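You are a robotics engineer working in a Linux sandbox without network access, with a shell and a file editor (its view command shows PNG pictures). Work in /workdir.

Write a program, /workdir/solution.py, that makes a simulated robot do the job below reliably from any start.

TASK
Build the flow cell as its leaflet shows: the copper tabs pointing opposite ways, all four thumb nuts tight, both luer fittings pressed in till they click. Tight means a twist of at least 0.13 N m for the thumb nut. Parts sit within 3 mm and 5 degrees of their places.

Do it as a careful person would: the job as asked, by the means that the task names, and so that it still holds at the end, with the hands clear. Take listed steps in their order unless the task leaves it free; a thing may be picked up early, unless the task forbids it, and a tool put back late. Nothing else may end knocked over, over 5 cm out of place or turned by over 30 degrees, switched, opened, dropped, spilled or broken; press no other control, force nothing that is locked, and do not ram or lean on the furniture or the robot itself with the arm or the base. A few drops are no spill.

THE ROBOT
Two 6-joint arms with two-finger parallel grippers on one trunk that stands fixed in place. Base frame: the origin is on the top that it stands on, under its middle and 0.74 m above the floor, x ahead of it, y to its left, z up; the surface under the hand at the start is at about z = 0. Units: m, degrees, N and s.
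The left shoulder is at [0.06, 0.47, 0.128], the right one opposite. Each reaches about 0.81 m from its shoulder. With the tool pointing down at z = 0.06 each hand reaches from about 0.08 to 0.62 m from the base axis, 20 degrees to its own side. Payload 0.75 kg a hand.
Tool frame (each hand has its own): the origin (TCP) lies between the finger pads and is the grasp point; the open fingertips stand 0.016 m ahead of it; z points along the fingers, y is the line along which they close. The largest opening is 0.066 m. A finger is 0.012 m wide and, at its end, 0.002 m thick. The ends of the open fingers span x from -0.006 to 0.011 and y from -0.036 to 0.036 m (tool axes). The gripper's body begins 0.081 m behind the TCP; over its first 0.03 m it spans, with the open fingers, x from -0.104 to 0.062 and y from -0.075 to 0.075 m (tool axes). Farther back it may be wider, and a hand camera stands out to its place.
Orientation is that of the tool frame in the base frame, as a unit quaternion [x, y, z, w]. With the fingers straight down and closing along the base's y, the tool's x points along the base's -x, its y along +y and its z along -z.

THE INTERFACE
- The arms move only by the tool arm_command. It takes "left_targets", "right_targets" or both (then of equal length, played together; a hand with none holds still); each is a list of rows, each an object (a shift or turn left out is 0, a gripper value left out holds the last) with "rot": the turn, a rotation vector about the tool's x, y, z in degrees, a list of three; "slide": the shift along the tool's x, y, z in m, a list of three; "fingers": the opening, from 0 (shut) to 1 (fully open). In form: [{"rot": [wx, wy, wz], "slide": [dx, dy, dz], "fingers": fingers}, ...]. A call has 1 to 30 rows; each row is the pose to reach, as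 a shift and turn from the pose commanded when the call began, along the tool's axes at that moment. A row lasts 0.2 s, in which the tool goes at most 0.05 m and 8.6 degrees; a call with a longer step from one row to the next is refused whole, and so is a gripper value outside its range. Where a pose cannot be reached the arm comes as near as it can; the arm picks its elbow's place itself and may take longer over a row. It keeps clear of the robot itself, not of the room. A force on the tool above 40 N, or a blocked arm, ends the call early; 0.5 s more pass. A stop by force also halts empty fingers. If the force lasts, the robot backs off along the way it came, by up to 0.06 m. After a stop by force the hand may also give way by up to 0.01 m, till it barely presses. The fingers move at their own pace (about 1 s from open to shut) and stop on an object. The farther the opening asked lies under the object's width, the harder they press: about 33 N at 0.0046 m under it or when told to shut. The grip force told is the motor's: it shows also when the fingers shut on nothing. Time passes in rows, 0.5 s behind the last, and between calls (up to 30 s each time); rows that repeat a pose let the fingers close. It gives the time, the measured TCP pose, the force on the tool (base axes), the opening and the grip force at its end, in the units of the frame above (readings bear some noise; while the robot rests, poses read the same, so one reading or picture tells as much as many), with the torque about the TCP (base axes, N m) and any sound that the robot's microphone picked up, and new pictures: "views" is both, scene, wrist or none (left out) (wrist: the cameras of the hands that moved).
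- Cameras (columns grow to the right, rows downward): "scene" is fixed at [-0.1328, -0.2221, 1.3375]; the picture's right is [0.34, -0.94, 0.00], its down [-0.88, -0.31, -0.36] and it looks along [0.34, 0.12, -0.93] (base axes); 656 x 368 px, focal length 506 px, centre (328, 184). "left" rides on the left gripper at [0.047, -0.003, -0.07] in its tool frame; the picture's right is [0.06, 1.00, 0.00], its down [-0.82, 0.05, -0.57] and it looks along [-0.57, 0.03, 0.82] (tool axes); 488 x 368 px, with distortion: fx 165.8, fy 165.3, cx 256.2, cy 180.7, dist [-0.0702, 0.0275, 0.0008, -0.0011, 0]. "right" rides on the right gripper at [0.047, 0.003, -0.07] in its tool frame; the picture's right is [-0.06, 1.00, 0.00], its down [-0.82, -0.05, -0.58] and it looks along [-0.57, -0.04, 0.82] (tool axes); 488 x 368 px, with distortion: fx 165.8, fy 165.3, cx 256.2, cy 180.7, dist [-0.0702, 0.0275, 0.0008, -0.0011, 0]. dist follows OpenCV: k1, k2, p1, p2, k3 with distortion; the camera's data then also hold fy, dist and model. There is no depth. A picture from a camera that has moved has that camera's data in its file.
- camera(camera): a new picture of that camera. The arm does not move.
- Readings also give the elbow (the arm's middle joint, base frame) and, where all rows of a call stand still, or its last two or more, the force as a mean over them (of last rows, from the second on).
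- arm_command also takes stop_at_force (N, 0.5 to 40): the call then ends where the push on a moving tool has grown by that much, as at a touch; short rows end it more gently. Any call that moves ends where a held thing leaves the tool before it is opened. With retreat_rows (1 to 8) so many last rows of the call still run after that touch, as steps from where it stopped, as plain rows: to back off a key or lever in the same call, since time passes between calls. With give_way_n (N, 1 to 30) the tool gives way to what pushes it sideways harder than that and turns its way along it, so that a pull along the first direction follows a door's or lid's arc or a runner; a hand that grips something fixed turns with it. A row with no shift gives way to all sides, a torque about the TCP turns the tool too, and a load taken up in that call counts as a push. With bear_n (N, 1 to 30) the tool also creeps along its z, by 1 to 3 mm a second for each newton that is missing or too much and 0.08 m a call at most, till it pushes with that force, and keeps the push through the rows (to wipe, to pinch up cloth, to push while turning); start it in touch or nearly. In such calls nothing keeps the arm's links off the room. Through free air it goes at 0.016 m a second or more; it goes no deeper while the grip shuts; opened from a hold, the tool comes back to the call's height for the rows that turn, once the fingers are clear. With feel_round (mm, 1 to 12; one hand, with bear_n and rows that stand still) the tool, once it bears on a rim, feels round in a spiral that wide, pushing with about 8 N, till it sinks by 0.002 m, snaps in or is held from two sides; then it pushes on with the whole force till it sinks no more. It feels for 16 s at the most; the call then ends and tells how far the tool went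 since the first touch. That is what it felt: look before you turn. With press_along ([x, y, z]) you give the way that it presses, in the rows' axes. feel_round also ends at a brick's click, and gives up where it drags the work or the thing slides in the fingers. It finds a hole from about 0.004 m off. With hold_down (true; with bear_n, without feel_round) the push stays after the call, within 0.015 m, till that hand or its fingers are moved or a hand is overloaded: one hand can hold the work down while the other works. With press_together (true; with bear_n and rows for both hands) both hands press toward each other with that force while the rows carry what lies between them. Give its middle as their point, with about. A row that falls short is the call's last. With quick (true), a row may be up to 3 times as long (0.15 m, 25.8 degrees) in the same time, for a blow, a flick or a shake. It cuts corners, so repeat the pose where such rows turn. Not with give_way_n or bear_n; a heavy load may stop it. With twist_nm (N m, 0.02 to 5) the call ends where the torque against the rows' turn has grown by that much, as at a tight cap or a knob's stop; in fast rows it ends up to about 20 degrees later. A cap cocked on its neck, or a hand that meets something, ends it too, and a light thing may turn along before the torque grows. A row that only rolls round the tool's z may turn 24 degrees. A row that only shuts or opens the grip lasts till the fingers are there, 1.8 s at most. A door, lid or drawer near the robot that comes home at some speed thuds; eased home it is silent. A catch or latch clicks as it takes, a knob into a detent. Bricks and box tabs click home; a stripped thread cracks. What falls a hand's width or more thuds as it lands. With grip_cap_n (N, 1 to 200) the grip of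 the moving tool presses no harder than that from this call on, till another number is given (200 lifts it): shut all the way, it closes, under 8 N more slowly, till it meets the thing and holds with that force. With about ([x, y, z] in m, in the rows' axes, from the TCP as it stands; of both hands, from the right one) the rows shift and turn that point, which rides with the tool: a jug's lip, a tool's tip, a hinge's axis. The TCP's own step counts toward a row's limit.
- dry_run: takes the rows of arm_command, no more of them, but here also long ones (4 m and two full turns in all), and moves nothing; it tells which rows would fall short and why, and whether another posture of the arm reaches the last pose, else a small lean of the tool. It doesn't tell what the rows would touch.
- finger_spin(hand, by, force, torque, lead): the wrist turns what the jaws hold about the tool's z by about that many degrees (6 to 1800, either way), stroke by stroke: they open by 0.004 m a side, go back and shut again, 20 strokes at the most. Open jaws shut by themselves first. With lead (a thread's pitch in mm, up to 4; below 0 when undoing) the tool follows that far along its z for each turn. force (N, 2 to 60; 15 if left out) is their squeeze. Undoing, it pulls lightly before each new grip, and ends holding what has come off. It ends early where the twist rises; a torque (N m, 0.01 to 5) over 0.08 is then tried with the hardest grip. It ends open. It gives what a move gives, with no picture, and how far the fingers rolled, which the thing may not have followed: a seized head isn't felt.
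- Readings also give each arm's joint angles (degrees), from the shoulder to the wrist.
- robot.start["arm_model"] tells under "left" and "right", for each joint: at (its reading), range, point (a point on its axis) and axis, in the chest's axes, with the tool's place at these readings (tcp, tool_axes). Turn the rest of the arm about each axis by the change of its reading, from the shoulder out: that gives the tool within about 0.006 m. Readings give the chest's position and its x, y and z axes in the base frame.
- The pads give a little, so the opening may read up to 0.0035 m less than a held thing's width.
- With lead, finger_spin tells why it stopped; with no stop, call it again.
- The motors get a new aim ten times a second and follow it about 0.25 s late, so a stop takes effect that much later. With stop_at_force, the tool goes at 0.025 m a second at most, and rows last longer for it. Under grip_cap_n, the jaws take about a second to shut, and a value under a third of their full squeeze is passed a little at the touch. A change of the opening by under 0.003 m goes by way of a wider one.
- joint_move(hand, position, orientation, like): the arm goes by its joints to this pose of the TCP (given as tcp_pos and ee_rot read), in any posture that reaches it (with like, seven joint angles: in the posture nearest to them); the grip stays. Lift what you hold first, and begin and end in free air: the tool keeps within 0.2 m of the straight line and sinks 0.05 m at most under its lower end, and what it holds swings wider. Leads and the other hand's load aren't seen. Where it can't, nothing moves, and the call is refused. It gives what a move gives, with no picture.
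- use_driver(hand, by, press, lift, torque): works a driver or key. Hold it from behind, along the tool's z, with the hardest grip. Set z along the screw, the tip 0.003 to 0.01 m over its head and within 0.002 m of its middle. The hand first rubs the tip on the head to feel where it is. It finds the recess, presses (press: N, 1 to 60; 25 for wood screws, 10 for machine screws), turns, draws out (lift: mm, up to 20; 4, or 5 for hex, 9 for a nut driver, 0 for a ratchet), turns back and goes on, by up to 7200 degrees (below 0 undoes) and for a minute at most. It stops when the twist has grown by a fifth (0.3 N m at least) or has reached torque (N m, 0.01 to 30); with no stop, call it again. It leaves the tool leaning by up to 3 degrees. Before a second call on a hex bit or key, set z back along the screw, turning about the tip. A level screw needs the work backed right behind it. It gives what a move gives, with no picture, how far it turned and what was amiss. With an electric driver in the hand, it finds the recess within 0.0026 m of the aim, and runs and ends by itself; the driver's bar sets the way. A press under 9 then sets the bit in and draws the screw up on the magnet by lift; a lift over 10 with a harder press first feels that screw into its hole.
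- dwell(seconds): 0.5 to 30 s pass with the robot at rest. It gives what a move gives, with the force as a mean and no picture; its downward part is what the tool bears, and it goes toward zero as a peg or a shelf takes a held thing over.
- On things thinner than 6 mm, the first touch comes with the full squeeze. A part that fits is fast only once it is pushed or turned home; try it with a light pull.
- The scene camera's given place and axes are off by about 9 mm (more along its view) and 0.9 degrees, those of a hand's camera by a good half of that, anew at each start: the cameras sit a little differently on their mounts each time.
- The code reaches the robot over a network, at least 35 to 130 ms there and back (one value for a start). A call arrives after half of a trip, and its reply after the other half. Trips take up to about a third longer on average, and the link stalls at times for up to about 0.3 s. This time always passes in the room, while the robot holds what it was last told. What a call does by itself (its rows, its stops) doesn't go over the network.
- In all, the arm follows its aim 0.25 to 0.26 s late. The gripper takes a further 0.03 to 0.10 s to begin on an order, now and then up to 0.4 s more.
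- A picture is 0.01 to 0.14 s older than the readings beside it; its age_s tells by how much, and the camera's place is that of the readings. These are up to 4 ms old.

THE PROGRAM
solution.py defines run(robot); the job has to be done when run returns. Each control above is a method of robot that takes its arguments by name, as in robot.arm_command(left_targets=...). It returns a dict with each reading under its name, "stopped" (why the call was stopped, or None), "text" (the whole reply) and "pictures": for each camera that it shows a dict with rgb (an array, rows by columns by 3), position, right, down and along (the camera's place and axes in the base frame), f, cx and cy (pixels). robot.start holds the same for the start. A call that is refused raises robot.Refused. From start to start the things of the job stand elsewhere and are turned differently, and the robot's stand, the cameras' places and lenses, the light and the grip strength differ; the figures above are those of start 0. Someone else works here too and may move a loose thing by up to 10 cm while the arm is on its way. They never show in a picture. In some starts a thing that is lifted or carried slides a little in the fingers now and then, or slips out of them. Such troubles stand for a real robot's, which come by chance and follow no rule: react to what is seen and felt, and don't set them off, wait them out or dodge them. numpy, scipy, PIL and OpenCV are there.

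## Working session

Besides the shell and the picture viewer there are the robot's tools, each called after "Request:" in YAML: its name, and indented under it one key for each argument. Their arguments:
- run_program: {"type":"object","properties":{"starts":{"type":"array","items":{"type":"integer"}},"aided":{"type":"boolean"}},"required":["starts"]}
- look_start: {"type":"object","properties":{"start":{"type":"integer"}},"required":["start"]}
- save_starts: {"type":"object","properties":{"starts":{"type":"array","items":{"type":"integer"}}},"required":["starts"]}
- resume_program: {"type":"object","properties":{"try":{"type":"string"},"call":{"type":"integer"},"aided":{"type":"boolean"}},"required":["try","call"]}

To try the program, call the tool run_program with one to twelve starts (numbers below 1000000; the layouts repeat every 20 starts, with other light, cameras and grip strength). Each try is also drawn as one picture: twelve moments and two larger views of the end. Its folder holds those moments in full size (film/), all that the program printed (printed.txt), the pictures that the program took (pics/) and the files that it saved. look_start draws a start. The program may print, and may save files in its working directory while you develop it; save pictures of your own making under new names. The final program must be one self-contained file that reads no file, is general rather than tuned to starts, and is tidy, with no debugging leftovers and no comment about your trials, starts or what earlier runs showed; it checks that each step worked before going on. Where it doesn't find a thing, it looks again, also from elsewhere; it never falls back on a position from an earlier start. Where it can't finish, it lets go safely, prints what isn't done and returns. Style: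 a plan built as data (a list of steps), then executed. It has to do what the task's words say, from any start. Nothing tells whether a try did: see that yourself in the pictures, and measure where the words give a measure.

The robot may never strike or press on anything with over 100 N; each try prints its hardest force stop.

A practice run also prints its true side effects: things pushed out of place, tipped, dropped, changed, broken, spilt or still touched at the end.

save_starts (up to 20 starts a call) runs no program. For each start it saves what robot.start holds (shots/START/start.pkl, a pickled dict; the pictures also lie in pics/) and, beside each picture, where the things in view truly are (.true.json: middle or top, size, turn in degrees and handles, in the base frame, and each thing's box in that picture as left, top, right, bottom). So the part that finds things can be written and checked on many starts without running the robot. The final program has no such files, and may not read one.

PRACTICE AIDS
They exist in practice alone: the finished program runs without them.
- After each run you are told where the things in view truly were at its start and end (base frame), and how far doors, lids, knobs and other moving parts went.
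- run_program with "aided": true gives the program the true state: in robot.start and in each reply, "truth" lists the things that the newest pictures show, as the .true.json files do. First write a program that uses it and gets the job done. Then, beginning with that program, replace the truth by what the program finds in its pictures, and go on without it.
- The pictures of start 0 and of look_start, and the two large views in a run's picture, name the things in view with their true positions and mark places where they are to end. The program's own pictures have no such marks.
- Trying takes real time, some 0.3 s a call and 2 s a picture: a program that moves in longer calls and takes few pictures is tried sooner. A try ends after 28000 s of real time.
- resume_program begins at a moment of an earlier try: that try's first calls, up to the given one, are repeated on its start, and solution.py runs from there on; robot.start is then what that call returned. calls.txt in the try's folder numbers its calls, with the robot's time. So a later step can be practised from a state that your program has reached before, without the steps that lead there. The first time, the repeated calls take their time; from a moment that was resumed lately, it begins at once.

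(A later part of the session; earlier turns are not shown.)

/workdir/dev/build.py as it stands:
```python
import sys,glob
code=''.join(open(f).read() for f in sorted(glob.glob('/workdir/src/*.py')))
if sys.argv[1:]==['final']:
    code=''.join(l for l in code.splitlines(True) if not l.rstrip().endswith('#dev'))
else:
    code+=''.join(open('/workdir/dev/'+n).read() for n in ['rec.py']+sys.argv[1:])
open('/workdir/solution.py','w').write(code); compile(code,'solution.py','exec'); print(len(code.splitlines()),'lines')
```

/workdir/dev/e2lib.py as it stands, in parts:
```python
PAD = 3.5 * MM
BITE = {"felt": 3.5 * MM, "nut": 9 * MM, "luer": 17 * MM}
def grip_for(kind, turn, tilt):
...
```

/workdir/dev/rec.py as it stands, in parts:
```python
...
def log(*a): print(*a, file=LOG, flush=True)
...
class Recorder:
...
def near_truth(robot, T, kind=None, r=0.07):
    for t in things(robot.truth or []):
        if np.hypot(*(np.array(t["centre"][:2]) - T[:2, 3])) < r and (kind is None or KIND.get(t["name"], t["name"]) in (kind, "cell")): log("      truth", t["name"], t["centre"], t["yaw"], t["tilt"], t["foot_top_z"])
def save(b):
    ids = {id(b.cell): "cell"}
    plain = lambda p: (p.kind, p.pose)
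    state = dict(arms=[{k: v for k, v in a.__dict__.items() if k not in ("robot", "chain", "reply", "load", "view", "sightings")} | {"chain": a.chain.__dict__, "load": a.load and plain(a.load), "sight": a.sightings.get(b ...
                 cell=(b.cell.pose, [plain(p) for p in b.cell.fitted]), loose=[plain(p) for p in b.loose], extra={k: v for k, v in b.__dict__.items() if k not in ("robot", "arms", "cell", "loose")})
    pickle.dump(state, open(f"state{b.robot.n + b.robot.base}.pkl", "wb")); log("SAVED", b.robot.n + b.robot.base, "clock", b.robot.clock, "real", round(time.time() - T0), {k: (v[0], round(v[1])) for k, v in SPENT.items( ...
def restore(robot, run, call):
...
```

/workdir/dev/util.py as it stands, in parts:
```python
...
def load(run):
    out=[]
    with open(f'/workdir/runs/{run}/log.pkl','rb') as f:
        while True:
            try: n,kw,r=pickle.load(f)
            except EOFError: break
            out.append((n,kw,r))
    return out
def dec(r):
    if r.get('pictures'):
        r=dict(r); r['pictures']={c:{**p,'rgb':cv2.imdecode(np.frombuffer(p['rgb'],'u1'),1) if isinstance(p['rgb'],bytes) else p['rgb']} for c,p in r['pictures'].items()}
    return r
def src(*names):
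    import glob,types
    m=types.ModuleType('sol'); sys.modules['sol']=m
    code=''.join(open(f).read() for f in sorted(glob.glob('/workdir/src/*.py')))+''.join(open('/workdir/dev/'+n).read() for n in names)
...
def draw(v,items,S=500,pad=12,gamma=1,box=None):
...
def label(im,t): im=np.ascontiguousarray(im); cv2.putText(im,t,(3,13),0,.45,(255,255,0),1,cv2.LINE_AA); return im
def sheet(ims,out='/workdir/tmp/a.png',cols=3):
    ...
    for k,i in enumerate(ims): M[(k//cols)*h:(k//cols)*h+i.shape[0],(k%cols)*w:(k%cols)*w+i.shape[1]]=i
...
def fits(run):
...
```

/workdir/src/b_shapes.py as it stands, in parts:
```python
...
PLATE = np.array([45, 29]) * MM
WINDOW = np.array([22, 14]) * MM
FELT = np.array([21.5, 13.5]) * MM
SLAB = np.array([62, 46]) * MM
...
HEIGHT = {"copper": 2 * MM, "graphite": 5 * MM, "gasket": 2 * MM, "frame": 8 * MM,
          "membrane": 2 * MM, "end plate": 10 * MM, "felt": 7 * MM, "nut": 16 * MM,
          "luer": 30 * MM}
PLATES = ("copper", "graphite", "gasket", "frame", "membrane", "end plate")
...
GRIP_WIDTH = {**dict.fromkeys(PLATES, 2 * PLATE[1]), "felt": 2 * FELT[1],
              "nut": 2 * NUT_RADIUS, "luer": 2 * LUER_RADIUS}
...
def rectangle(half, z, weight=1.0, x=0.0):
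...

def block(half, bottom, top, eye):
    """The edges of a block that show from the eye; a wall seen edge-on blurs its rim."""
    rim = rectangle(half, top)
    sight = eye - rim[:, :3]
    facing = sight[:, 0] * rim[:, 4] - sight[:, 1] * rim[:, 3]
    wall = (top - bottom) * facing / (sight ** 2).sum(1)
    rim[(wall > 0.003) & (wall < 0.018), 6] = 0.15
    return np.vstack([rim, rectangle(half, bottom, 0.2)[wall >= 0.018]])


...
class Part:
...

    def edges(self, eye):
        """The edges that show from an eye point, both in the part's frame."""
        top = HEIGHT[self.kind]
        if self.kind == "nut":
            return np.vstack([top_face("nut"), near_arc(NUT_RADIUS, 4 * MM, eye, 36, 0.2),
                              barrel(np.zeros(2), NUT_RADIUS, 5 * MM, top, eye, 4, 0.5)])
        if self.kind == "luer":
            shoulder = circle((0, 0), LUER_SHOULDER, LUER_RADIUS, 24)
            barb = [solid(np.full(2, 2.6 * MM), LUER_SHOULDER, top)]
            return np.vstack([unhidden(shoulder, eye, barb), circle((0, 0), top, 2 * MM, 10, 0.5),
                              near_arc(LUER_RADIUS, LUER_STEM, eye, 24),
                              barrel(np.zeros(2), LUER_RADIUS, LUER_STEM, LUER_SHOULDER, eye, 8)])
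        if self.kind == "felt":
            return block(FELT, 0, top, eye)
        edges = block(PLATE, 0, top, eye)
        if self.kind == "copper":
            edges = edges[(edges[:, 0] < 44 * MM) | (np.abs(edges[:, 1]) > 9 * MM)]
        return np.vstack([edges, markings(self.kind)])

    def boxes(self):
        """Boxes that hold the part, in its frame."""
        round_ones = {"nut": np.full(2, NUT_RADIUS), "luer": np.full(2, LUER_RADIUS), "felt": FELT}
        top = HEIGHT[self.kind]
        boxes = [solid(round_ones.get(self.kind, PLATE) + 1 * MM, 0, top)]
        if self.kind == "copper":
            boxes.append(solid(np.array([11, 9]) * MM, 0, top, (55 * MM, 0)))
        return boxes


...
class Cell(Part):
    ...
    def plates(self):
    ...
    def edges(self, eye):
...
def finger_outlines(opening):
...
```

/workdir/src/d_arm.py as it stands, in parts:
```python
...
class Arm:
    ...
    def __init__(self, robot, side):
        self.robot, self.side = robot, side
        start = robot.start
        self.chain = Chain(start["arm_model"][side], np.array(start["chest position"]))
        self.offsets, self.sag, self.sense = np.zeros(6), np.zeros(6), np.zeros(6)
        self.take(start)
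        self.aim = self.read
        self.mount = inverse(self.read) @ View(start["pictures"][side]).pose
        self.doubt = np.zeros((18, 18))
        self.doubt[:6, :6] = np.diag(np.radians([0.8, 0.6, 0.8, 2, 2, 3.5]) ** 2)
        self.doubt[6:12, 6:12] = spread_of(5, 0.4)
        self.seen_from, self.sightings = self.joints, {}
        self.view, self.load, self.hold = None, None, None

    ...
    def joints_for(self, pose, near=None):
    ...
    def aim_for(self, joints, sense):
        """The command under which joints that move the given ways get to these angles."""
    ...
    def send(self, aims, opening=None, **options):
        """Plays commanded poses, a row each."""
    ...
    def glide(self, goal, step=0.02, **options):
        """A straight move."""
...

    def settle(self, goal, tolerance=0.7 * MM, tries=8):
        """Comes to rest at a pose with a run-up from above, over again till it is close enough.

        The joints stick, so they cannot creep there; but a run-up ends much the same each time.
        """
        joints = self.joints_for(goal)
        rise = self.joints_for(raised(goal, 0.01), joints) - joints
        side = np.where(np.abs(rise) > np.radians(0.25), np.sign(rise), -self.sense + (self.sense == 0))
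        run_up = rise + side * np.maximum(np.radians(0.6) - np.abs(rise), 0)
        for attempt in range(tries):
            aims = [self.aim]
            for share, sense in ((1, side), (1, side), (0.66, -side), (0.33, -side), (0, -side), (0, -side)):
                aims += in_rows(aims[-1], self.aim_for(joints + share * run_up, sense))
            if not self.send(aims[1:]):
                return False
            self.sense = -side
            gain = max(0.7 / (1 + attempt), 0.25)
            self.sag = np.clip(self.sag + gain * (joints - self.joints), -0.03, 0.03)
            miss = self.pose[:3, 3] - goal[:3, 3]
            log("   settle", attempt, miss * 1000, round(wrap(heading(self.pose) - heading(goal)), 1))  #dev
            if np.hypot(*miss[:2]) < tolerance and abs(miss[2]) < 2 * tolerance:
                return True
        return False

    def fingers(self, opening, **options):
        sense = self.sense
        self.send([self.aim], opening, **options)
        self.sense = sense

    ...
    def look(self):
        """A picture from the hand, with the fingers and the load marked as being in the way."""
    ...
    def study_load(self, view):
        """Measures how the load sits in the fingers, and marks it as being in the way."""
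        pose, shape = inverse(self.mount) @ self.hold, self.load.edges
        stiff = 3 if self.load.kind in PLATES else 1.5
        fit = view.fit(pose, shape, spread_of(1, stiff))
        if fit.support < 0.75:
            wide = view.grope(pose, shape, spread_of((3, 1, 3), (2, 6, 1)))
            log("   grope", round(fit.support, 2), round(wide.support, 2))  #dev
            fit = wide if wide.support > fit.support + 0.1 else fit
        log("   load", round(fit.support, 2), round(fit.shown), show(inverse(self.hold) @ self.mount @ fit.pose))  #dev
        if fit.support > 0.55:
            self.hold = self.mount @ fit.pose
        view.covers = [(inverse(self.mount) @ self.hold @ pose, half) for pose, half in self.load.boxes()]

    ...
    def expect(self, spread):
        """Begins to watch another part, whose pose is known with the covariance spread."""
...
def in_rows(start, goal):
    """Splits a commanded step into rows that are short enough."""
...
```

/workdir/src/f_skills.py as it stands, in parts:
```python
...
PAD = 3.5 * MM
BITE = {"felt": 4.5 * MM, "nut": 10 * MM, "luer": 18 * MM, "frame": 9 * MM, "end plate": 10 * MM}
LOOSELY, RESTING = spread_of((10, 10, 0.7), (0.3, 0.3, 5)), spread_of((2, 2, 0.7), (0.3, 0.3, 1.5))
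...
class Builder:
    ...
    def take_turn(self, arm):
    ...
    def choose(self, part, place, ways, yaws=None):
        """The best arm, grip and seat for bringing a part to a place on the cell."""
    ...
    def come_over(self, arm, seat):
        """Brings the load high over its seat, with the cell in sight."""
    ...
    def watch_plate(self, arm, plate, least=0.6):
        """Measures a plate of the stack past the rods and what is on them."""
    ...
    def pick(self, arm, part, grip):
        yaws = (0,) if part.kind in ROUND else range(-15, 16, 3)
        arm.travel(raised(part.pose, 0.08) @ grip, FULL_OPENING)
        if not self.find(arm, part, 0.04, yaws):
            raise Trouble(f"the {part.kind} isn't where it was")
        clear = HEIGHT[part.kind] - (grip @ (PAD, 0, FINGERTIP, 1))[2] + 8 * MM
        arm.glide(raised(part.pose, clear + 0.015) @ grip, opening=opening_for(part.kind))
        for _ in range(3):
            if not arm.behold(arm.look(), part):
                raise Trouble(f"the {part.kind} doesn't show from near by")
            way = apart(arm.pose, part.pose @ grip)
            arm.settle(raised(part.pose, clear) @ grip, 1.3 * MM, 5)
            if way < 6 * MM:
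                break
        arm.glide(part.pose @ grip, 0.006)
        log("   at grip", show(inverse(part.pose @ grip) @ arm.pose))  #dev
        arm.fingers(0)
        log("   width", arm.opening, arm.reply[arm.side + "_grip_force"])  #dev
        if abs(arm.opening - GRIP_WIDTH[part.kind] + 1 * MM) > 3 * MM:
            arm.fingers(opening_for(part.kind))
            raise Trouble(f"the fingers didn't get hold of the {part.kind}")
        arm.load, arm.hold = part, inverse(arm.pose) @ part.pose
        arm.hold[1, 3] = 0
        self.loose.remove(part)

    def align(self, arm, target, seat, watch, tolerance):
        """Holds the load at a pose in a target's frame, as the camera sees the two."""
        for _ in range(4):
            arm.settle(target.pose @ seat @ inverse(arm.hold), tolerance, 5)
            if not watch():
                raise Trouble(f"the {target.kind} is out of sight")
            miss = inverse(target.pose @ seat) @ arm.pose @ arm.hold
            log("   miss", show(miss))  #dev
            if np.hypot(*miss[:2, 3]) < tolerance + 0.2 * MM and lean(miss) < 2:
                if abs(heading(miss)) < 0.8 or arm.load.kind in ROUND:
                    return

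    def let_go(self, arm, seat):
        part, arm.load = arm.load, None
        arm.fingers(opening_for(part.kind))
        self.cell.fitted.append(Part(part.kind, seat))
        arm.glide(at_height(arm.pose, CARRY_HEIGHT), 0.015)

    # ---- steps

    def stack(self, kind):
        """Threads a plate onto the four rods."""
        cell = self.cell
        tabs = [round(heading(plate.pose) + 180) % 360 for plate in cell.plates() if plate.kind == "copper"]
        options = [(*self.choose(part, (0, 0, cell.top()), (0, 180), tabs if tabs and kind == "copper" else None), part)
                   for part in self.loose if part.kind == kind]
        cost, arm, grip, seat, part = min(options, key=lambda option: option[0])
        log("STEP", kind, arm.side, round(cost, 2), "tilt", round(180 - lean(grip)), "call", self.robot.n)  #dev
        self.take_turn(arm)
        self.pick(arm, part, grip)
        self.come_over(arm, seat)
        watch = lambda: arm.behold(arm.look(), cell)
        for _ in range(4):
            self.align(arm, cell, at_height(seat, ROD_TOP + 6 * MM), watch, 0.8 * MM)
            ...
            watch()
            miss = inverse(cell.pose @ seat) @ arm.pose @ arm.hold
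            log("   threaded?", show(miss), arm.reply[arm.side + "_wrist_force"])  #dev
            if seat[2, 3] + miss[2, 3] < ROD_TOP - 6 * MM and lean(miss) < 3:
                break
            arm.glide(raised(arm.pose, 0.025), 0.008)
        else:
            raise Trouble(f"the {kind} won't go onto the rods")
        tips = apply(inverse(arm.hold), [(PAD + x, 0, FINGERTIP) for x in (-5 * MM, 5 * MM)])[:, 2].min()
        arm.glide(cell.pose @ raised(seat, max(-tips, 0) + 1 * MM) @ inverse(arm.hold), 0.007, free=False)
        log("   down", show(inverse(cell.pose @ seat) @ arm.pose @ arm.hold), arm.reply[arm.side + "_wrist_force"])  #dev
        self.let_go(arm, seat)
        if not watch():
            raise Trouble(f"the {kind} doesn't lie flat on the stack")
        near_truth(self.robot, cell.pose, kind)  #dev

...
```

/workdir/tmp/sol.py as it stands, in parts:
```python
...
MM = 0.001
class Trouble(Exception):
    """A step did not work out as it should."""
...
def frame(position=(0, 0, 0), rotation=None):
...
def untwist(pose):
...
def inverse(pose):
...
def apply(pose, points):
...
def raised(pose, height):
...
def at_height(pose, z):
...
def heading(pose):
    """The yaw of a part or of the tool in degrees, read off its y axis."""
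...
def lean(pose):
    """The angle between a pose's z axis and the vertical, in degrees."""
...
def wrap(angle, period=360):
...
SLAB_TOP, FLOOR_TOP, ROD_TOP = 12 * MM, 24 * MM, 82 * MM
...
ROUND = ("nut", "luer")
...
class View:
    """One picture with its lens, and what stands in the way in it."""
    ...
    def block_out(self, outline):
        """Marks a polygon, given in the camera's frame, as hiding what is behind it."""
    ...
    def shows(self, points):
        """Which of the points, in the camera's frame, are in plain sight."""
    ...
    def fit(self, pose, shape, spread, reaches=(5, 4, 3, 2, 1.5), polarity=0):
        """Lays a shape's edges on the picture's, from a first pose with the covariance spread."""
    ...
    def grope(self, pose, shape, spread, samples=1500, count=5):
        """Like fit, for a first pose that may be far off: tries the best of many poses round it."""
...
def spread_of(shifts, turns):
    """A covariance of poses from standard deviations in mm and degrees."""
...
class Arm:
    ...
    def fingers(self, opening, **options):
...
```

View /workdir/tmp/a.png

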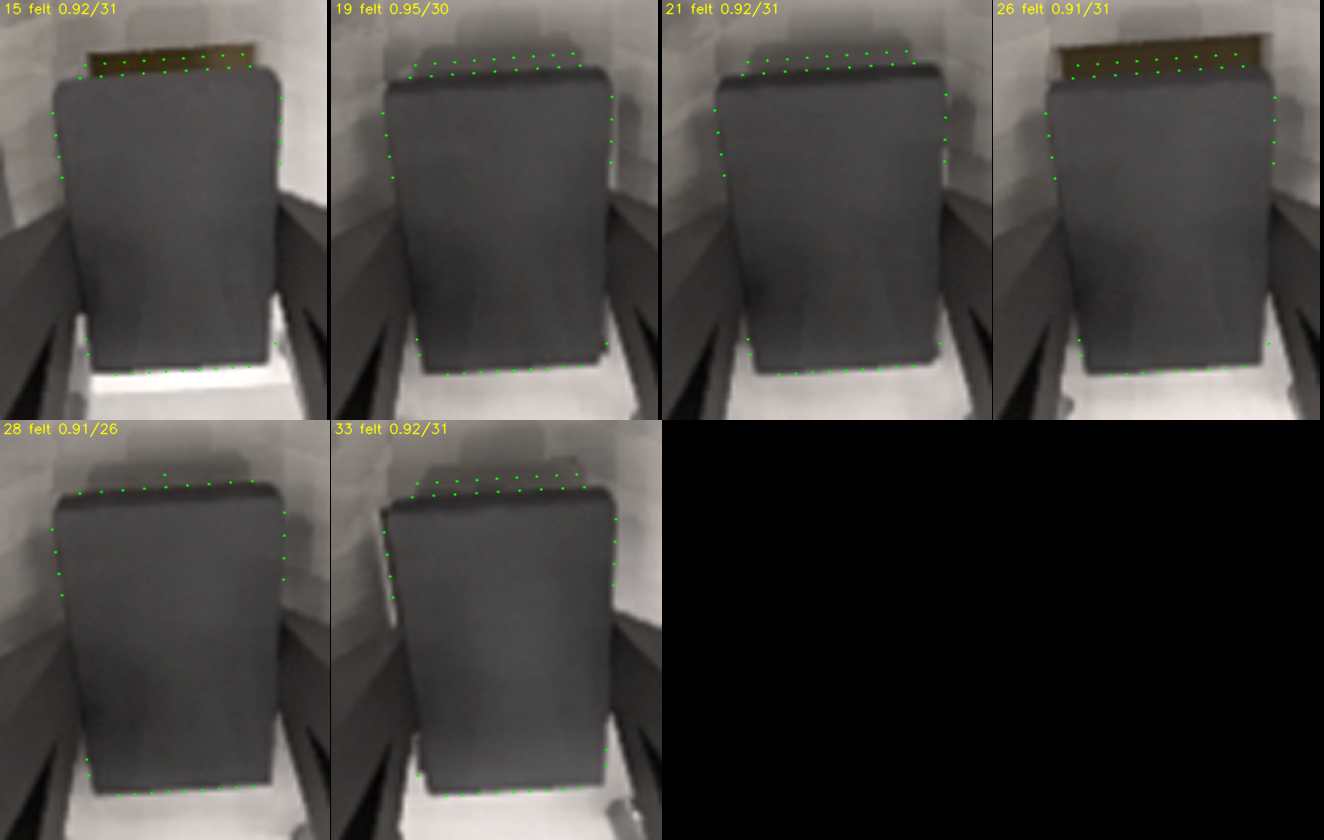

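```bash
cd /workdir; python3 - <<'E'
import re
p='src/b_shapes.py'; s=open(p).read()
s=s.replace('''def block(half, bottom, top, eye):
    """The edges of a block that show from the eye; a wall seen edge-on blurs its rim."""
    rim = rectangle(half, top)
    sight = eye - rim[:, :3]
    facing = sight[:, 0] * rim[:, 4] - sight[:, 1] * rim[:, 3]
    wall = (top - bottom) * facing / (sight ** 2).sum(1)
    rim[(wall > 0.003) & (wall < 0.018), 6] = 0.15
    return np.vstack([rim, rectangle(half, bottom, 0.2)[wall >= 0.018]])
''','''def block(half, bottom, top, eye, aloft=False):
    """The edges of a block that show from the eye; a wall seen edge-on blurs its rim.

    The foot of a wall is lost in its shadow, unless the block is aloft.
    """
    rim = rectangle(half, top)
    sight = eye - rim[:, :3]
    facing = sight[:, 0] * rim[:, 4] - sight[:, 1] * rim[:, 3]
    wall = (top - bottom) * facing / (sight ** 2).sum(1)
    if aloft:
        rim[wall > 0, 2] = bottom
        return rim
    rim[(wall > 0.003) & (wall < 0.018), 6] = 0.15
    return np.vstack([rim, rectangle(half, bottom, 0.2)[wall >= 0.018]])
''')
s=s.replace('''    def edges(self, eye):
        """The edges that show from an eye point, both in the part's frame."""''','''    def edges(self, eye, aloft=False):
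        """The edges that show from an eye point, both in the part's frame."""''')
s=s.replace("return block(FELT, 0, top, eye)","return block(FELT, 0, top, eye, aloft)").replace("edges = block(PLATE, 0, top, eye)","edges = block(PLATE, 0, top, eye, aloft)")
s=s.replace('''    def boxes(self):
        """Boxes that hold the part, in its frame."""''','''    def outline(self, eye):
        """The edges that show while the part is in the fingers."""
        return self.edges(eye, aloft=True)

    def boxes(self):
        """Boxes that hold the part, in its frame."""''')
open(p,'w').write(s)
E
cat > dev/t4.py <<'E'
from util import *
m=src(); np.set_printoptions(precision=1,suppress=True,linewidth=200)
def show(T):
    x = m.untwist(T); return np.r_[x[:3] * 1000, np.degrees(x[3:])].round(1)
run=sys.argv[1]; kind=sys.argv[2]
L=load(run); st=pickle.load(open(sorted(__import__('glob').glob(f'/workdir/runs/{run}/state*.pkl'))[-1],'rb'))
ims=[]; first=None; last=0
for e in fits(run):
    if e[1]!=kind or not e[0]: continue
    n,c=e[0]; a=[a for a in st['arms'] if a['side']==c][0]; mount=a['mount']
    hold=mount@e[2]
    if abs(hold[2,3])>0.03: continue
    if first is None or n>last+30: first=e[2]; print('new',n,show(hold))
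    last=n
    v=m.View(dec(L[n][2])['pictures'][c])
    for o in m.finger_outlines(m.GRIP_WIDTH[kind]-.001): v.block_out(m.apply(m.inverse(mount),o))
    p=m.Part(kind,None)
    f=v.fit(first,p.outline,m.spread_of(1.5,2)); g=v.fit(first,p.edges,m.spread_of(1.5,2))
    print(n,round(f.support,2),show(m.inverse(first)@f.pose),'| old',round(g.support,2),show(m.inverse(first)@g.pose), np.sqrt(np.diag(np.linalg.inv(f.information+np.linalg.inv(m.spread_of(1.5,2)))))*[1e3,1e3,1e3,57,57,57])
    E=p.outline(m.inverse(f.pose)[:3,3]); E=E[v.shows(m.apply(f.pose,E[None,:,:3]))[0]]
    ims.append(label(draw(v,[(f.pose,E)],S=400,gamma=.8),str(n)))
sheet(ims[:8],cols=4)
E
cd dev; python3 t4.py 012_start1 felt; for k in graphite frame copper; do echo $k; python3 t4.py 011_start1 $k | head -9; done; python3 t4.py 012_start1 felt >/dev/null
```

```text
new 13 [   3.7   -0.7   17.9 -179.5   -0.8   -0.2]
13 1.0 [-0.2  0.3  0.2  0.6  0.6 -0.4] | old 0.95 [ 1.3  0.4  1.2  1.   3.8 -0.7] [0.2 0.1 0.4 1.2 0.8 0.3]
15 1.0 [ 0.   0.3  0.5  0.5  0.2 -0.3] | old 0.95 [ 1.6  0.5  1.5  1.1  3.5 -0.9] [0.2 0.2 0.4 1.2 0.8 0.4]
19 0.9 [ 0.1  0.3  0.5  0.2  0.6 -0. ] | old 0.94 [0.1 0.3 0.5 0.2 0.9 0. ] [0.2 0.2 0.4 1.3 0.8 0.4]
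21 0.94 [ 0.   0.3  0.6 -0.1  0.8  0.3] | old 0.95 [ 0.1  0.3  0.6 -0.   1.1  0.4] [0.2 0.2 0.5 1.2 0.9 0.4]
26 1.0 [ 0.1  0.3  0.7  0.5  0.2 -0.2] | old 1.0 [ 0.3  0.3  0.8  0.6  0.9 -0.2] [0.2 0.1 0.4 1.2 0.8 0.4]
28 0.96 [ 0.4  0.3  1.   0.4  0.8 -0.3] | old 0.96 [ 0.3  0.3  1.   0.5  0.9 -0.2] [0.2 0.2 0.4 1.2 0.9 0.4]
33 1.0 [ 0.4  0.4  1.4 -0.2 -0.5  0.1] | old 1.0 [0.5 0.5 1.4 0.  0.2 0.1] [0.2 0.1 0.4 1.2 0.8 0.4]
35 0.92 [ 0.1  0.2  0.8  0.3  1.2 -0.5] | old 0.93 [ 0.1  0.2  0.6  0.2  1.7 -0.4] [0.2 0.2 0.5 1.2 1.  0.5]
40 0.97 [ 1.2  0.7  2.9 -0.9 -2.   0.9] | old 0.91 [ 1.5  0.7  2.9 -0.7 -1.2  0.5] [0.3 0.2 0.5 1.2 0.9 0.5]
42 0.96 [ 0.5  0.3  1.7 -0.4  0.3  0.2] | old 0.95 [ 0.6  0.3  1.6 -0.4  1.   0.2] [0.2 0.1 0.4 1.2 0.9 0.4]
47 0.93 [ 0.9  0.3  1.3 -0.1  3.3 -0.2] | old 0.96 [ 0.   0.2  0.6 -0.1  2.3 -0.1] [0.2 0.2 0.4 1.3 0.9 0.4]
49 0.93 [ 1.2  0.3  1.8  0.1  3.3 -0.6] | old 0.92 [ 0.2  0.2  1.  -0.   2.2 -0. ] [0.2 0.2 0.4 1.3 1.  0.4]
54 1.0 [ 0.1  0.2  0.8 -0.3  2.1 -0. ] | old 1.0 [ 0.1  0.2  0.8 -0.1  2.4  0. ] [0.2 0.1 0.4 1.3 0.8 0.3]
56 0.97 [ 0.8  0.4  2.3 -0.6 -0.4  0.5] | old 0.95 [ 1.1  0.5  2.4 -0.4  0.7  0.4] [0.2 0.1 0.4 1.2 0.8 0.4]
graphite
new 44 [   3.8   -0.1   10.9 -179.8    0.2   -0.1]
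44 0.92 [-0.2  0.1 -0.2 -0.2  0.3 -0.3] | old 0.91 [-0.1  0.1 -0.2 -0.2  0.3 -0.3] [0.1 0.1 0.1 0.4 0.2 0.1]
49 0.88 [-0.1  0.1 -0.2 -0.1  0.4 -0.4] | old 0.88 [-0.1  0.1 -0.1 -0.1  0.4 -0.4] [0.1 0.1 0.1 0.4 0.2 0.1]
51 0.89 [-0.1  0.1 -0.1 -0.1  0.3 -0.4] | old 0.89 [-0.1  0.1 -0.2 -0.1  0.4 -0.4] [0.1 0.1 0.1 0.4 0.2 0.1]
53 0.88 [-0.1  0.  -0.1  0.1  1.4 -0.3] | old 0.87 [-0.1  0.  -0.1  0.2  1.4 -0.3] [0.1 0.1 0.1 0.4 0.2 0.1]
frame
new 88 [  4.2  -0.   15.1 179.9  -0.1  -0.1]
88 0.94 [-0.7  0.2 -0.   0.2  0.2 -0.1] | old 0.94 [-0.7  0.2  0.   0.2  0.2 -0.1] [0.1 0.1 0.1 0.4 0.2 0.1]
91 0.93 [-0.7  0.2  0.   0.1  0.2 -0.1] | old 0.93 [-0.7  0.2  0.   0.1  0.2 -0.1] [0.1 0.1 0.1 0.4 0.2 0.1]
93 0.92 [-0.7  0.2 -0.   0.1  0.2 -0.2] | old 0.92 [-0.7  0.2  0.   0.1  0.2 -0.2] [0.1 0.1 0.1 0.4 0.2 0.1]
new 137 [   4.9   -0.    14.4 -177.2    0.2   31.4]
137 0.95 [-0.3  0.1  0.  -0.2 -0.1 -0.3] | old 0.97 [-0.3  0.1  0.  -0.2 -0.1 -0.3] [0.1 0.1 0.1 0.3 0.1 0.1]
142 0.97 [-0.3  0.1  0.  -0.2 -0.1 -0.3] | old 0.97 [-0.4  0.1  0.  -0.2 -0.1 -0.3] [0.1 0.1 0.1 0.3 0.1 0.1]
144 0.97 [-0.3  0.1  0.  -0.2 -0.1 -0.3] | old 0.98 [-0.4  0.1  0.  -0.1 -0.1 -0.3] [0.1 0.1 0.1 0.3 0.1 0.1]
146 0.98 [-0.3  0.1  0.  -0.2 -0.1 -0.3] | old 0.99 [-0.4  0.1  0.  -0.2 -0.1 -0.3] [0.1 0.1 0.1 0.3 0.1 0.1]
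copper
new 16 [   4.2   -0.1    9.  -179.9    0.     0. ]
16 0.97 [-0.5  0.1  0.2  0.7  0.2 -0.2] | old 0.97 [-0.5  0.1  0.2  0.7  0.2 -0.2] [0.1 0.1 0.1 0.3 0.2 0.1]
18 0.92 [-0.5  0.1  0.1  0.3  0.1 -0.1] | old 0.92 [-0.5  0.1  0.1  0.3  0.1 -0.1] [0.1 0.1 0.1 0.3 0.2 0.1]
20 0.92 [-0.5  0.1 -0.1  0.7  0.3 -0.3] | old 0.91 [-0.5  0.1 -0.1  0.7  0.3 -0.3] [0.1 0.1 0.1 0.3 0.2 0.1]
24 0.93 [-0.5  0.1 -0.1  0.8  0.3 -0.2] | old 0.94 [-0.5  0.1 -0.   0.8  0.3 -0.2] [0.1 0.1 0.1 0.3 0.2 0.1]
28 0.92 [-0.5  0.1 -0.1  0.8  0.3 -0.3] | old 0.92 [-0.5  0.1 -0.1  0.8  0.3 -0.2] [0.1 0.1 0.1 0.3 0.2 0.1]
30 0.89 [-0.5  0.1 -0.   0.8  1.1 -0.3] | old 0.89 [-0.5  0.1 -0.   0.8  1.1 -0.3] [0.1 0.1 0.1 0.4 0.2 0.1]
```

View /workdir/tmp/a.png

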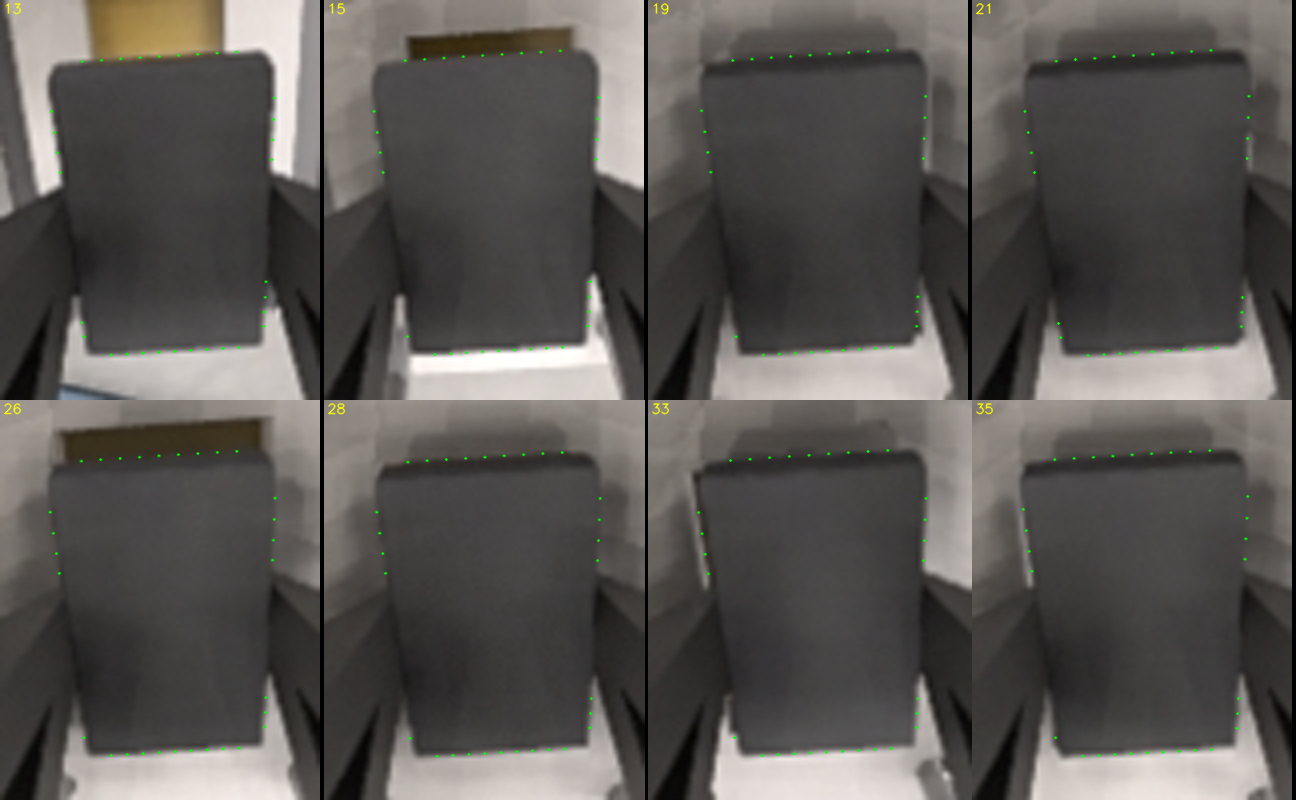

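```bash
cd /workdir; python3 - <<'E'
p='src/b_shapes.py'; s=open(p).read()
s=s.replace("FELT = np.array([21.5, 13.5]) * MM","FELT = np.array([21.35, 13.35]) * MM")
open(p,'w').write(s)
p='src/d_arm.py'; s=open(p).read()
a=s.index("    def settle("); b=s.index("    def fingers(")
s=s[:a]+'''    def run_up(self, goal, height=0.01):
        """Draws back upward and eases down to a pose, so that all joints slide as they arrive."""
        joints = self.joints_for(goal)
        rise = self.joints_for(raised(goal, height), joints) - joints
        side = np.where(np.abs(rise) > np.radians(0.25), np.sign(rise), -self.sense + (self.sense == 0))
        back = rise + side * np.maximum(np.radians(0.6) - np.abs(rise), 0)
        aims = [self.aim]
        for share in (1, 1, 0.85, 0.7, 0.55, 0.4, 0.27, 0.15, 0.06, 0, 0):
            aims += in_rows(aims[-1], self.aim_for(joints + share * back, side if share == 1 else -side))
        done = self.send(aims[1:])
        self.sense = -side * done
        return joints

    def settle(self, goal, tolerance=0.7 * MM, tries=5):
        """Comes to rest at a pose, trying over again till it is close enough.

        The joints stick, so they cannot creep there; but a run-up ends much the same each time.
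        """
        for attempt in range(tries):
            joints = self.run_up(goal)
            if self.reply["stopped"]:
                return False
            miss = self.pose[:3, 3] - goal[:3, 3]
            gain = 0.9 if np.linalg.norm(miss) > 2.5 * MM else max(0.7 / (1 + attempt / 2), 0.35)
            self.sag = np.clip(self.sag + gain * (joints - self.joints), -0.03, 0.03)
            log("   settle", attempt, miss * 1000, round(wrap(heading(self.pose) - heading(goal)), 1))  #dev
            if np.hypot(*miss[:2]) < tolerance and abs(miss[2]) < 2 * MM:
                return True
        return False

'''+s[b:]
a=s.index("        pose, shape = inverse(self.mount) @ self.hold, self.load.edges"); b=s.index("        view.covers = [(inverse(self.mount) @ self.hold")
s=s[:a]+'''        shape = self.load.outline
        if self.load.kind in PLATES:
            self.grasp = self.hold
        pose = inverse(self.mount) @ self.grasp
        fit = view.fit(pose, shape, spread_of(1, 3 if self.load.kind in PLATES else 1))
        if fit.support < 0.75:
            wide = view.grope(pose, shape, spread_of((3, 1, 3), (2, 6, 1)))
            log("   grope", round(fit.support, 2), round(wide.support, 2))  #dev
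            if wide.support > max(fit.support + 0.1, 0.55):
                fit, self.grasp = wide, self.mount @ wide.pose
        log("   load", round(fit.support, 2), round(fit.shown), show(inverse(self.hold) @ self.mount @ fit.pose))  #dev
        if fit.support > 0.55:
            self.hold = self.mount @ fit.pose
'''+s[b:]
s=s.replace("self.view, self.load, self.hold = None, None, None","self.view = self.load = self.hold = self.grasp = None")
open(p,'w').write(s)
p='src/f_skills.py'; s=open(p).read()
s=s.replace("        arm.hold[1, 3] = 0\n","        arm.hold[1, 3] = 0\n        arm.grasp = arm.hold\n").replace('"felt": 4.5 * MM','"felt": 4 * MM')
open(p,'w').write(s)
E
cat > dev/e6.py <<'E'

def run(robot):
    robot = Recorder(robot)
    b = restore(robot, "011_start1", 150); self = b; cell = b.cell; kind = "felt"
    options = [(*self.choose(part, cell.plates()[-1].pose[:3, 3], (0, 180)), part) for part in self.loose if part.kind == kind]
    cost, arm, grip, seat, part = min(options, key=lambda option: option[0])
    self.take_turn(arm); self.pick(arm, part, grip); self.come_over(arm, seat)
    window = Part("frame", cell.pose @ seat)
    arm.expect(spread_of((1, 1, 0.5), (0.3, 0.3, 1)))
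    watch = lambda: self.watch_plate(arm, window)
    arm.glide(raised(window.pose, 0.03) @ inverse(arm.hold)); watch()
    def report(tag):
        watch(); miss = inverse(window.pose) @ arm.pose @ arm.hold
        log(tag, show(miss), arm.reply[arm.side + "_wrist_force"], "clock", robot.clock); near_truth(robot, cell.pose, kind, 0.03); return miss
    for k in range(5):
        self.align(arm, window, frame((0, 0, HEIGHT["frame"] + 4 * MM)), watch, 0.5 * MM)
        log("A before", show(inverse(window.pose) @ arm.pose @ arm.hold))
        arm.glide(raised(window.pose, 3 * MM) @ inverse(arm.hold), 0.0013, free=False); report("A GLIDE")
    lead = np.zeros(3)
    for k in range(14):
        arm.run_up(window.pose @ frame(lead + (0, 0, 3 * MM)) @ inverse(arm.hold), 0.013); miss = report("B DIP")
        if miss[2, 3] > 6.5 * MM: lead[:2] -= 0.5 * miss[:2, 3]
        elif k > 8: break
    self.let_go(arm, seat); arm.look(); near_truth(robot, cell.pose, kind); save(b)
E
python3 dev/build.py e6.py
```

```text
1178 lines
```

Request:
resume_program:
  try: "011_start1"
  call: 150
  aided: true

```text
start 1: the program ran to its end; ended at 451 s after 122 calls; force stops 0; side effects: none; picture: runs/014_start1/film.png
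truly, at the start (base frame, m): cell base middle [0.239, -0.125, 0.041], turned -89.0 degrees; copper collector middle [0.234, 0.219, 0.016], turned 70.0 degrees; graphite electrode middle [0.26, -0.275, 0.018], turned -90.0 degrees; gasket middle [0.273, 0.062, 0.016], turned -110.0 degrees; flow frame middle [0.188, 0.092, 0.019], turned -110.0 degrees; membrane plate middle [0.26, -0.4, 0.016], turned -90.0 degrees; flow frame middle [0.35, -0.275, 0.019], turned -90.0 degrees; gasket middle [0.4, 0.149, 0.016], turned -110.0 degrees; graphite electrode middle [0.357, 0.031, 0.018], turned -110.0 degrees; copper collector middle [0.35, -0.41, 0.016], turned -90.0 degrees; end plate middle [0.315, 0.179, 0.02], turned -110.0 degrees; carbon felt block middle [0.44, -0.275, 0.019], turned -90.0 degrees; thumb nut middle [0.395, -0.177, 0.008], turned 164.0 degrees; thumb nut middle [0.465, -0.164, 0.008], turned 155.0 degrees; thumb nut middle [0.319, -0.175, 0.008], turned 44.0 degrees; thumb nut middle [0.365, -0.112, 0.008], turned 125.0 degrees
truly, at the end (base frame, m): cell base middle [0.239, -0.125, 0.041], turned -89.0 degrees; copper collector middle [0.234, 0.219, 0.016], turned 70.0 degrees; graphite electrode middle [0.239, -0.125, 0.029], turned -89.0 degrees; gasket middle [0.24, -0.125, 0.032], turned -89.0 degrees; flow frame middle [0.239, -0.126, 0.047], turned -89.0 degrees; membrane plate middle [0.239, -0.126, 0.042], turned -89.0 degrees; flow frame middle [0.24, -0.124, 0.037], turned -89.0 degrees; gasket middle [0.4, 0.149, 0.016], turned -110.0 degrees; graphite electrode middle [0.357, 0.031, 0.018], turned -110.0 degrees; copper collector middle [0.239, -0.135, 0.025], turned -88.0 degrees; end plate middle [0.315, 0.179, 0.02],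 turned -110.0 degrees; carbon felt block middle [0.238, -0.126, 0.046], turned -89.0 degrees; thumb nut middle [0.395, -0.177, 0.008], turned 164.0 degrees; thumb nut middle [0.465, -0.164, 0.008], turned 155.0 degrees; thumb nut middle [0.319, -0.175, 0.008], turned 44.0 degrees; thumb nut middle [0.365, -0.112, 0.008], turned 125.0 degrees
```

```bash
cd /workdir; grep -E "^A|^B|settle|miss|truth carbon|SAVED" runs/014_start1/trace.txt | cut -c1-150
```

```text
   settle 0 [-1.   1.6 -0.6] -0.3
   settle 1 [ 0.5  0.8 -0.3] -0.3
   settle 0 [-0.  -1.3 -0.1] -0.1
   settle 1 [ 0.2 -1.3  0.1] 0.1
   settle 2 [ 0.1 -0.6 -0.9] 0.1
   settle 3 [ 0.7 -0.5 -0. ] 0.3
   settle 4 [-0.2 -0.2 -0.3] -0.2
   miss [ 1.7 -0.2  1.1  0.1  1.6 -0.3]
   settle 0 [-0.5  0.  -1.3] -0.0
   miss [ 1.2 -0.6 -0.3 -0.3  0.8  0.3]
   settle 0 [0.2 0.6 1.2] 0.5
   settle 1 [ 0.1 -0.8 -1.7] -0.0
   settle 2 [ 0.9 -0.7  0.2] -0.0
   settle 3 [ 0.4 -0.6 -0.4] -0.4
   settle 4 [0.4 0.3 0.8] 0.1
   miss [-2.7  0.6 -1.1  0.2 -2.6 -0.1]
   settle 0 [0.4 1.1 0.9] -0.1
   settle 1 [ 0.6 -0.7  0.1] -0.1
   settle 2 [-0.2 -1.1 -1. ] 0.1
   settle 3 [-0.7 -0.1  0.6] -0.1
   settle 4 [-0.8  0.5  0.3] 0.2
   miss [-0.6 -0.8  0.3  0.   0.2  0.2]
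A before [-0.6 -0.8 12.3  0.   0.2  0.2]
A GLIDE [ 0.2 -0.1  7.8  0.2  2.5 -0.6] [-0.4, 1.8, 9.3] clock 284.2
      truth carbon felt block [0.24, -0.124, 0.054] -89.0 1 [0.049, 0.058]
   settle 0 [ 0.3 -1.1 -0.5] -0.7
   settle 1 [-0.3  0.3  0.1] -0.0
   miss [-2.5 -0.5 -1.1 -0.1 -2.   0.3]
   settle 0 [-1.5  0.  -0.3] 0.2
   settle 1 [-0.4  1.   1.7] 0.1
   settle 2 [ 1.2  0.3 -0.7] -0.2
   settle 3 [ 0.2  0.3 -0.4] -0.2
   miss [ 1.6  0.1  1.  -0.1  2.1 -0.1]
   settle 0 [ 0.  -0.6 -0.8] 0.0
   settle 1 [0.3 0.7 0.1] 0.0
   settle 2 [ 0.4 -0.2  1. ] 0.0
   miss [-1.4  0.6 -0.8  0.  -2.5 -0.1]
   settle 0 [ 0.6 -0.  -0.6] -0.1
   settle 1 [0.8 0.4 0.4] -0.1
   settle 2 [-1.1 -0.1 -0.3] 0.2
   settle 3 [-0.5  0.1  1. ] 0.2
   miss [-0.4 -0.6  1.1 -0.   0.2  0.3]
A before [-0.4 -0.6 13.1 -0.   0.2  0.3]
A GLIDE [ 0.2  1.6  6.7  0.2  0.  -0.3] [-0.1, 0.9, 11.6] clock 325.0
      truth carbon felt block [0.241, -0.126, 0.054] -89.0 0 [0.05, 0.058]
   settle 0 [ 0.7  0.4 -0.9] -0.0
   settle 1 [0.4 0.3 0.3] 0.3
   settle 2 [ 0. -1.  0.] -0.2
   settle 3 [ 0.3 -0.7  1.3] -0.2
   settle 4 [ 0.1  0.  -0.3] -0.0
   miss [1.7 0.3 1.2 0.3 2.3 0.1]
   settle 0 [ 0.1 -0.9 -0.3] -0.1
   settle 1 [-1.   0.7  1. ] 0.3
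   settle 2 [-0.4 -0.7  0.7] -0.1
   settle 3 [0.1 0.2 0.2] -0.1
   miss [-1.9  1.3 -1.   0.4 -2.1 -0.3]
   settle 0 [-0.3 -0.1  0.1] 0.0
   miss [ 1.8 -0.3  1.6  0.1  2.6 -0. ]
   settle 0 [ 0.   0.1 -1.1] -0.1
   miss [ 1.1 -0.  -0.7 -0.1  0.3  0.4]
A before [ 1.1 -0.  11.3 -0.1  0.3  0.4]
A GLIDE [-2.9  0.5  7.1 -0.  -2.  -0. ] [0.4, -2.8, 12.2] clock 359.9
      truth carbon felt block [0.24, -0.122, 0.054] -89.0 1 [0.05, 0.059]
   settle 0 [-0.2 -0.1  0. ] 0.1
   miss [ 1.7 -0.2  1.   0.1  1.4 -0. ]
   settle 0 [-0.5  0.9 -0.2] 0.1
   settle 1 [0.  0.8 1.3] 0.1
   settle 2 [ 0.  -0.4  0.6] -0.4
   miss [ 1.6 -0.3  1.5 -0.1  1.2  0.2]
   settle 0 [-0.9 -0.5 -1. ] -0.2
   settle 1 [1.  1.1 1.1] -0.2
   settle 2 [0.6 0.  0.7] 0.3
   settle 3 [ 0.8 -0.3  0.7] -0.2
   settle 4 [-0.  -1.2 -1.1] 0.2
   miss [ 1.1 -0.1 -1.  -0.1 -0.1 -0.6]
   settle 0 [-0.4 -0.2 -0. ] -0.1
   miss [-1.7 -0.5 -1.7 -0.1 -2.5  0.3]
A before [-1.7 -0.5 10.3 -0.1 -2.5  0.3]
A GLIDE [-0.3 -0.3  5.3  0.   0.8  0.1] [1.1, 4.3, 1.0] clock 391.5
      truth carbon felt block [0.239, -0.124, 0.052] -88.0 1 [0.048, 0.056]
   settle 0 [-0.  -0.2  0.6] 0.1
   miss [-1.1  0.   0.5  0.1  0.   0.4]
   settle 0 [ 0.  -0.1 -1.5] 0.4
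   miss [ 1.3  0.5 -0.5  0.3  1.7  0.2]
   settle 0 [ 0.   0.1 -0.4] -0.2
   miss [-1.4  0.2 -1.6 -0.  -1.8 -0. ]
   settle 0 [-0.7 -0.  -0.2] 0.2
   settle 1 [ 0.5  0.5 -0.4] -0.2
   settle 2 [ 0.6 -0.   1.2] -0.2
   settle 3 [0.1 0.2 0.5] -0.0
   miss [ 1.7  0.1  1.6  0.3  2.2 -0.3]
A before [ 1.7  0.1 13.6  0.3  2.2 -0.3]
A GLIDE [ 0.3  0.4  6.4  0.  -0.6  0.2] [-3.1, -7.2, 3.9] clock 415.5
      truth carbon felt block [0.24, -0.124, 0.052] -89.0 1 [0.048, 0.056]
B DIP [ 0.3  1.6  7.9  0.3  1.1 -0.1] [0.6, -1.4, 10.8] clock 418.6
      truth carbon felt block [0.241, -0.124, 0.054] -89.0 0 [0.05, 0.058]
B DIP [ 0.6  0.   8.8  0.4  0.8 -0.1] [-1.0, -2.9, 9.4] clock 421.7
      truth carbon felt block [0.239, -0.123, 0.054] -89.0 1 [0.05, 0.058]
B DIP [-2.8  1.6  7.1  0.1 -1.3 -0.6] [1.2, 0.3, 13.6] clock 424.8
      truth carbon felt block [0.241, -0.122, 0.054] -89.0 0 [0.05, 0.058]
B DIP [ 0.9 -0.   7.   0.  -0.8 -0. ] [0.9, -0.9, 9.9] clock 427.9
      truth carbon felt block [0.239, -0.126, 0.054] -89.0 0 [0.05, 0.058]
B DIP [ 0.1  1.   6.7  0.2  0.2 -0. ] [1.7, 1.3, 13.2] clock 431.1
      truth carbon felt block [0.24, -0.125, 0.054] -89.0 0 [0.05, 0.058]
B DIP [-0.2 -1.1  4.9  0.1 -0.  -0.2] [1.5, 0.8, 8.9] clock 434.4
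      truth carbon felt block [0.238, -0.126, 0.052] -89.0 0 [0.049, 0.056]
B DIP [ 0.3 -1.6  7.5 -0.1  1.7 -0.3] [0.9, -0.3, 11.1] clock 437.5
      truth carbon felt block [0.237, -0.126, 0.054] -89.0 0 [0.05, 0.058]
B DIP [ 0.  -0.3  5.5  0.1 -0.6  0.1] [-0.6, -1.7, 8.2] clock 440.6
      truth carbon felt block [0.238, -0.126, 0.052] -89.0 1 [0.048, 0.057]
B DIP [ 0.4  0.2  6.6  0.1 -0.6  0.1] [0.4, -2.8, 10.8] clock 443.7
      truth carbon felt block [0.239, -0.127, 0.054] -89.0 1 [0.05, 0.058]
B DIP [-0.3 -0.8  5.1  0.3  0.3 -0.2] [0.1, 0.0, 4.9] clock 446.9
      truth carbon felt block [0.238, -0.126, 0.052] -89.0 0 [0.049, 0.056]
      truth carbon felt block [0.238, -0.126, 0.046] -89.0 0 [0.043, 0.05]
SAVED 272 clock 450.8 real 246 {'arm_command': (82, 202), 'camera': (40, 37)}
```

```bash
cd /workdir; python3 - <<'E'
p='src/d_arm.py'; s=open(p).read()
a=s.index("    def run_up("); b=s.index("    def settle(")
s=s[:a]+'''    def run_up(self, goal, beyond=0.0):
        """Draws back upward and eases down to a pose, so that all joints slide as they arrive.

        With beyond, it then goes on straight down by so much.
        """
        joints = self.joints_for(goal)
        rise = self.joints_for(raised(goal, 0.01), joints) - joints
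        side = np.where(np.abs(rise) > np.radians(0.25), np.sign(rise), -self.sense + (self.sense == 0))
        back = rise + side * np.maximum(np.radians(0.6) - np.abs(rise), 0)
        path = [joints + share * back for share in (0.85, 0.7, 0.55, 0.4, 0.27, 0.15, 0.06, 0)]
        path += [joints - rise * depth / 0.01 for depth in np.linspace(0, beyond, int(beyond / 0.0015) + 2)[1:]]
        aims = [self.aim]
        for step, sense in [(joints + back, side)] * 2 + [(step, -side) for step in path]:
            aims += in_rows(aims[-1], self.aim_for(step, sense))
        done = self.send(aims[1:])
        self.sense = -side * done
        return joints

'''+s[b:]
a=s.index("        shape = self.load.outline"); b=s.index("        view.covers = [(inverse(self.mount) @ self.hold")
s=s[:a]+'''        shape, pose = self.load.outline, inverse(self.mount) @ self.hold
        if self.load.kind in PLATES:
            fit = view.fit(pose, shape, spread_of(1, 3))
        else:
            fit = view.fit(pose, shape, spread_of(0.25, 0.3), (2, 1.5, 1.5))
        if fit.support < 0.75:
            wide = view.grope(pose, shape, spread_of((3, 1, 3), (2, 6, 1)))
            log("   grope", round(fit.support, 2), round(wide.support, 2))  #dev
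            fit = wide if wide.support > fit.support + 0.1 else fit
        log("   load", round(fit.support, 2), round(fit.shown), show(inverse(self.hold) @ self.mount @ fit.pose))  #dev
        if fit.support > 0.55:
            self.hold = self.mount @ fit.pose
'''+s[b:]
s=s.replace("self.view = self.load = self.hold = self.grasp = None","self.view = self.load = self.hold = None")
open(p,'w').write(s)
p='src/f_skills.py'; s=open(p).read()
s=s.replace("        arm.grasp = arm.hold\n","").replace('"felt": 4 * MM','"felt": 3.5 * MM')
a=s.index("    def align("); b=s.index("    def let_go(")
s=s[:a]+'''    def align(self, arm, target, seat, watch, tolerance):
        """Holds the load at a pose in a target's frame, as the camera sees the two."""
        for _ in range(4):
            arm.settle(target.pose @ seat @ inverse(arm.hold), tolerance, 4)
            miss = self.measure(arm, target, seat, watch)
            if np.hypot(*miss[:2, 3]) < tolerance + 0.3 * MM and lean(miss) < 2:
                if abs(heading(miss)) < 1 or arm.load.kind in ROUND:
                    return

    def measure(self, arm, target, seat, watch):
        """The load's pose in the frame of a place on the target, from a new picture."""
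        if not watch():
            raise Trouble(f"the {target.kind} is out of sight")
        miss = inverse(target.pose @ seat) @ arm.pose @ arm.hold
        log("   miss", show(miss), arm.reply[arm.side + "_wrist_force"])  #dev
        return miss

    def insert(self, arm, target, mouth, watch, depth, enough, tries):
        """Dips the load into a mouth, a pose in the target's frame, till it sinks in far enough."""
        self.align(arm, target, raised(mouth, 5 * MM), watch, 0.9 * MM)
        lead = np.zeros(2)
        for attempt in range(tries):
            arm.run_up(target.pose @ mouth @ frame((*lead, 1 * MM)) @ inverse(arm.hold), depth + 1 * MM)
            log("   dip", attempt, lead * 1000)  #dev
            miss = self.measure(arm, target, mouth, watch)
            if miss[2, 3] < -enough and lean(miss) < 4:
                return
            lead -= 0.4 * miss[:2, 3]
            if miss[2, 3] < -2 * MM:
                arm.glide(raised(arm.pose, 5 * MM - miss[2, 3]), 0.006, free=False)
        raise Trouble(f"the {arm.load.kind} won't go in")

'''+s[b:]
a=s.index("        for _ in range(4):\n            self.align(arm, cell, at_height(seat, ROD_TOP + 6"); b=s.index("        tips = apply(inverse(arm.hold)")
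s=s[:a]+"        self.insert(arm, cell, at_height(seat, ROD_TOP), watch, 9 * MM, 5.5 * MM, 8)\n"+s[b:]
a=s.index("        for _ in range(4):\n            self.align(arm, window"); b=s.index("        self.let_go(arm, seat)\n        arm.look()")
s=s[:a]+"        self.insert(arm, window, frame((0, 0, HEIGHT[\"frame\"])), watch, 5 * MM, 2 * MM, 25)\n"+s[b:]
open(p,'w').write(s)
E
cat > dev/e7.py <<'E'

def run(robot):
    robot = Recorder(robot)
    b = restore(robot, RUN, CALL)
    for kind in ("felt", "gasket", "graphite", "copper", "end plate"):
        try:
            (b.inlay if kind == "felt" else b.stack)(kind); save(b)
        except Trouble as t:
            log("TROUBLE", t); print("TROUBLE", t); save(b); return
RUN, CALL = "011_start1", 150
E
python3 dev/build.py e7.py
```

```text
1166 lines
```

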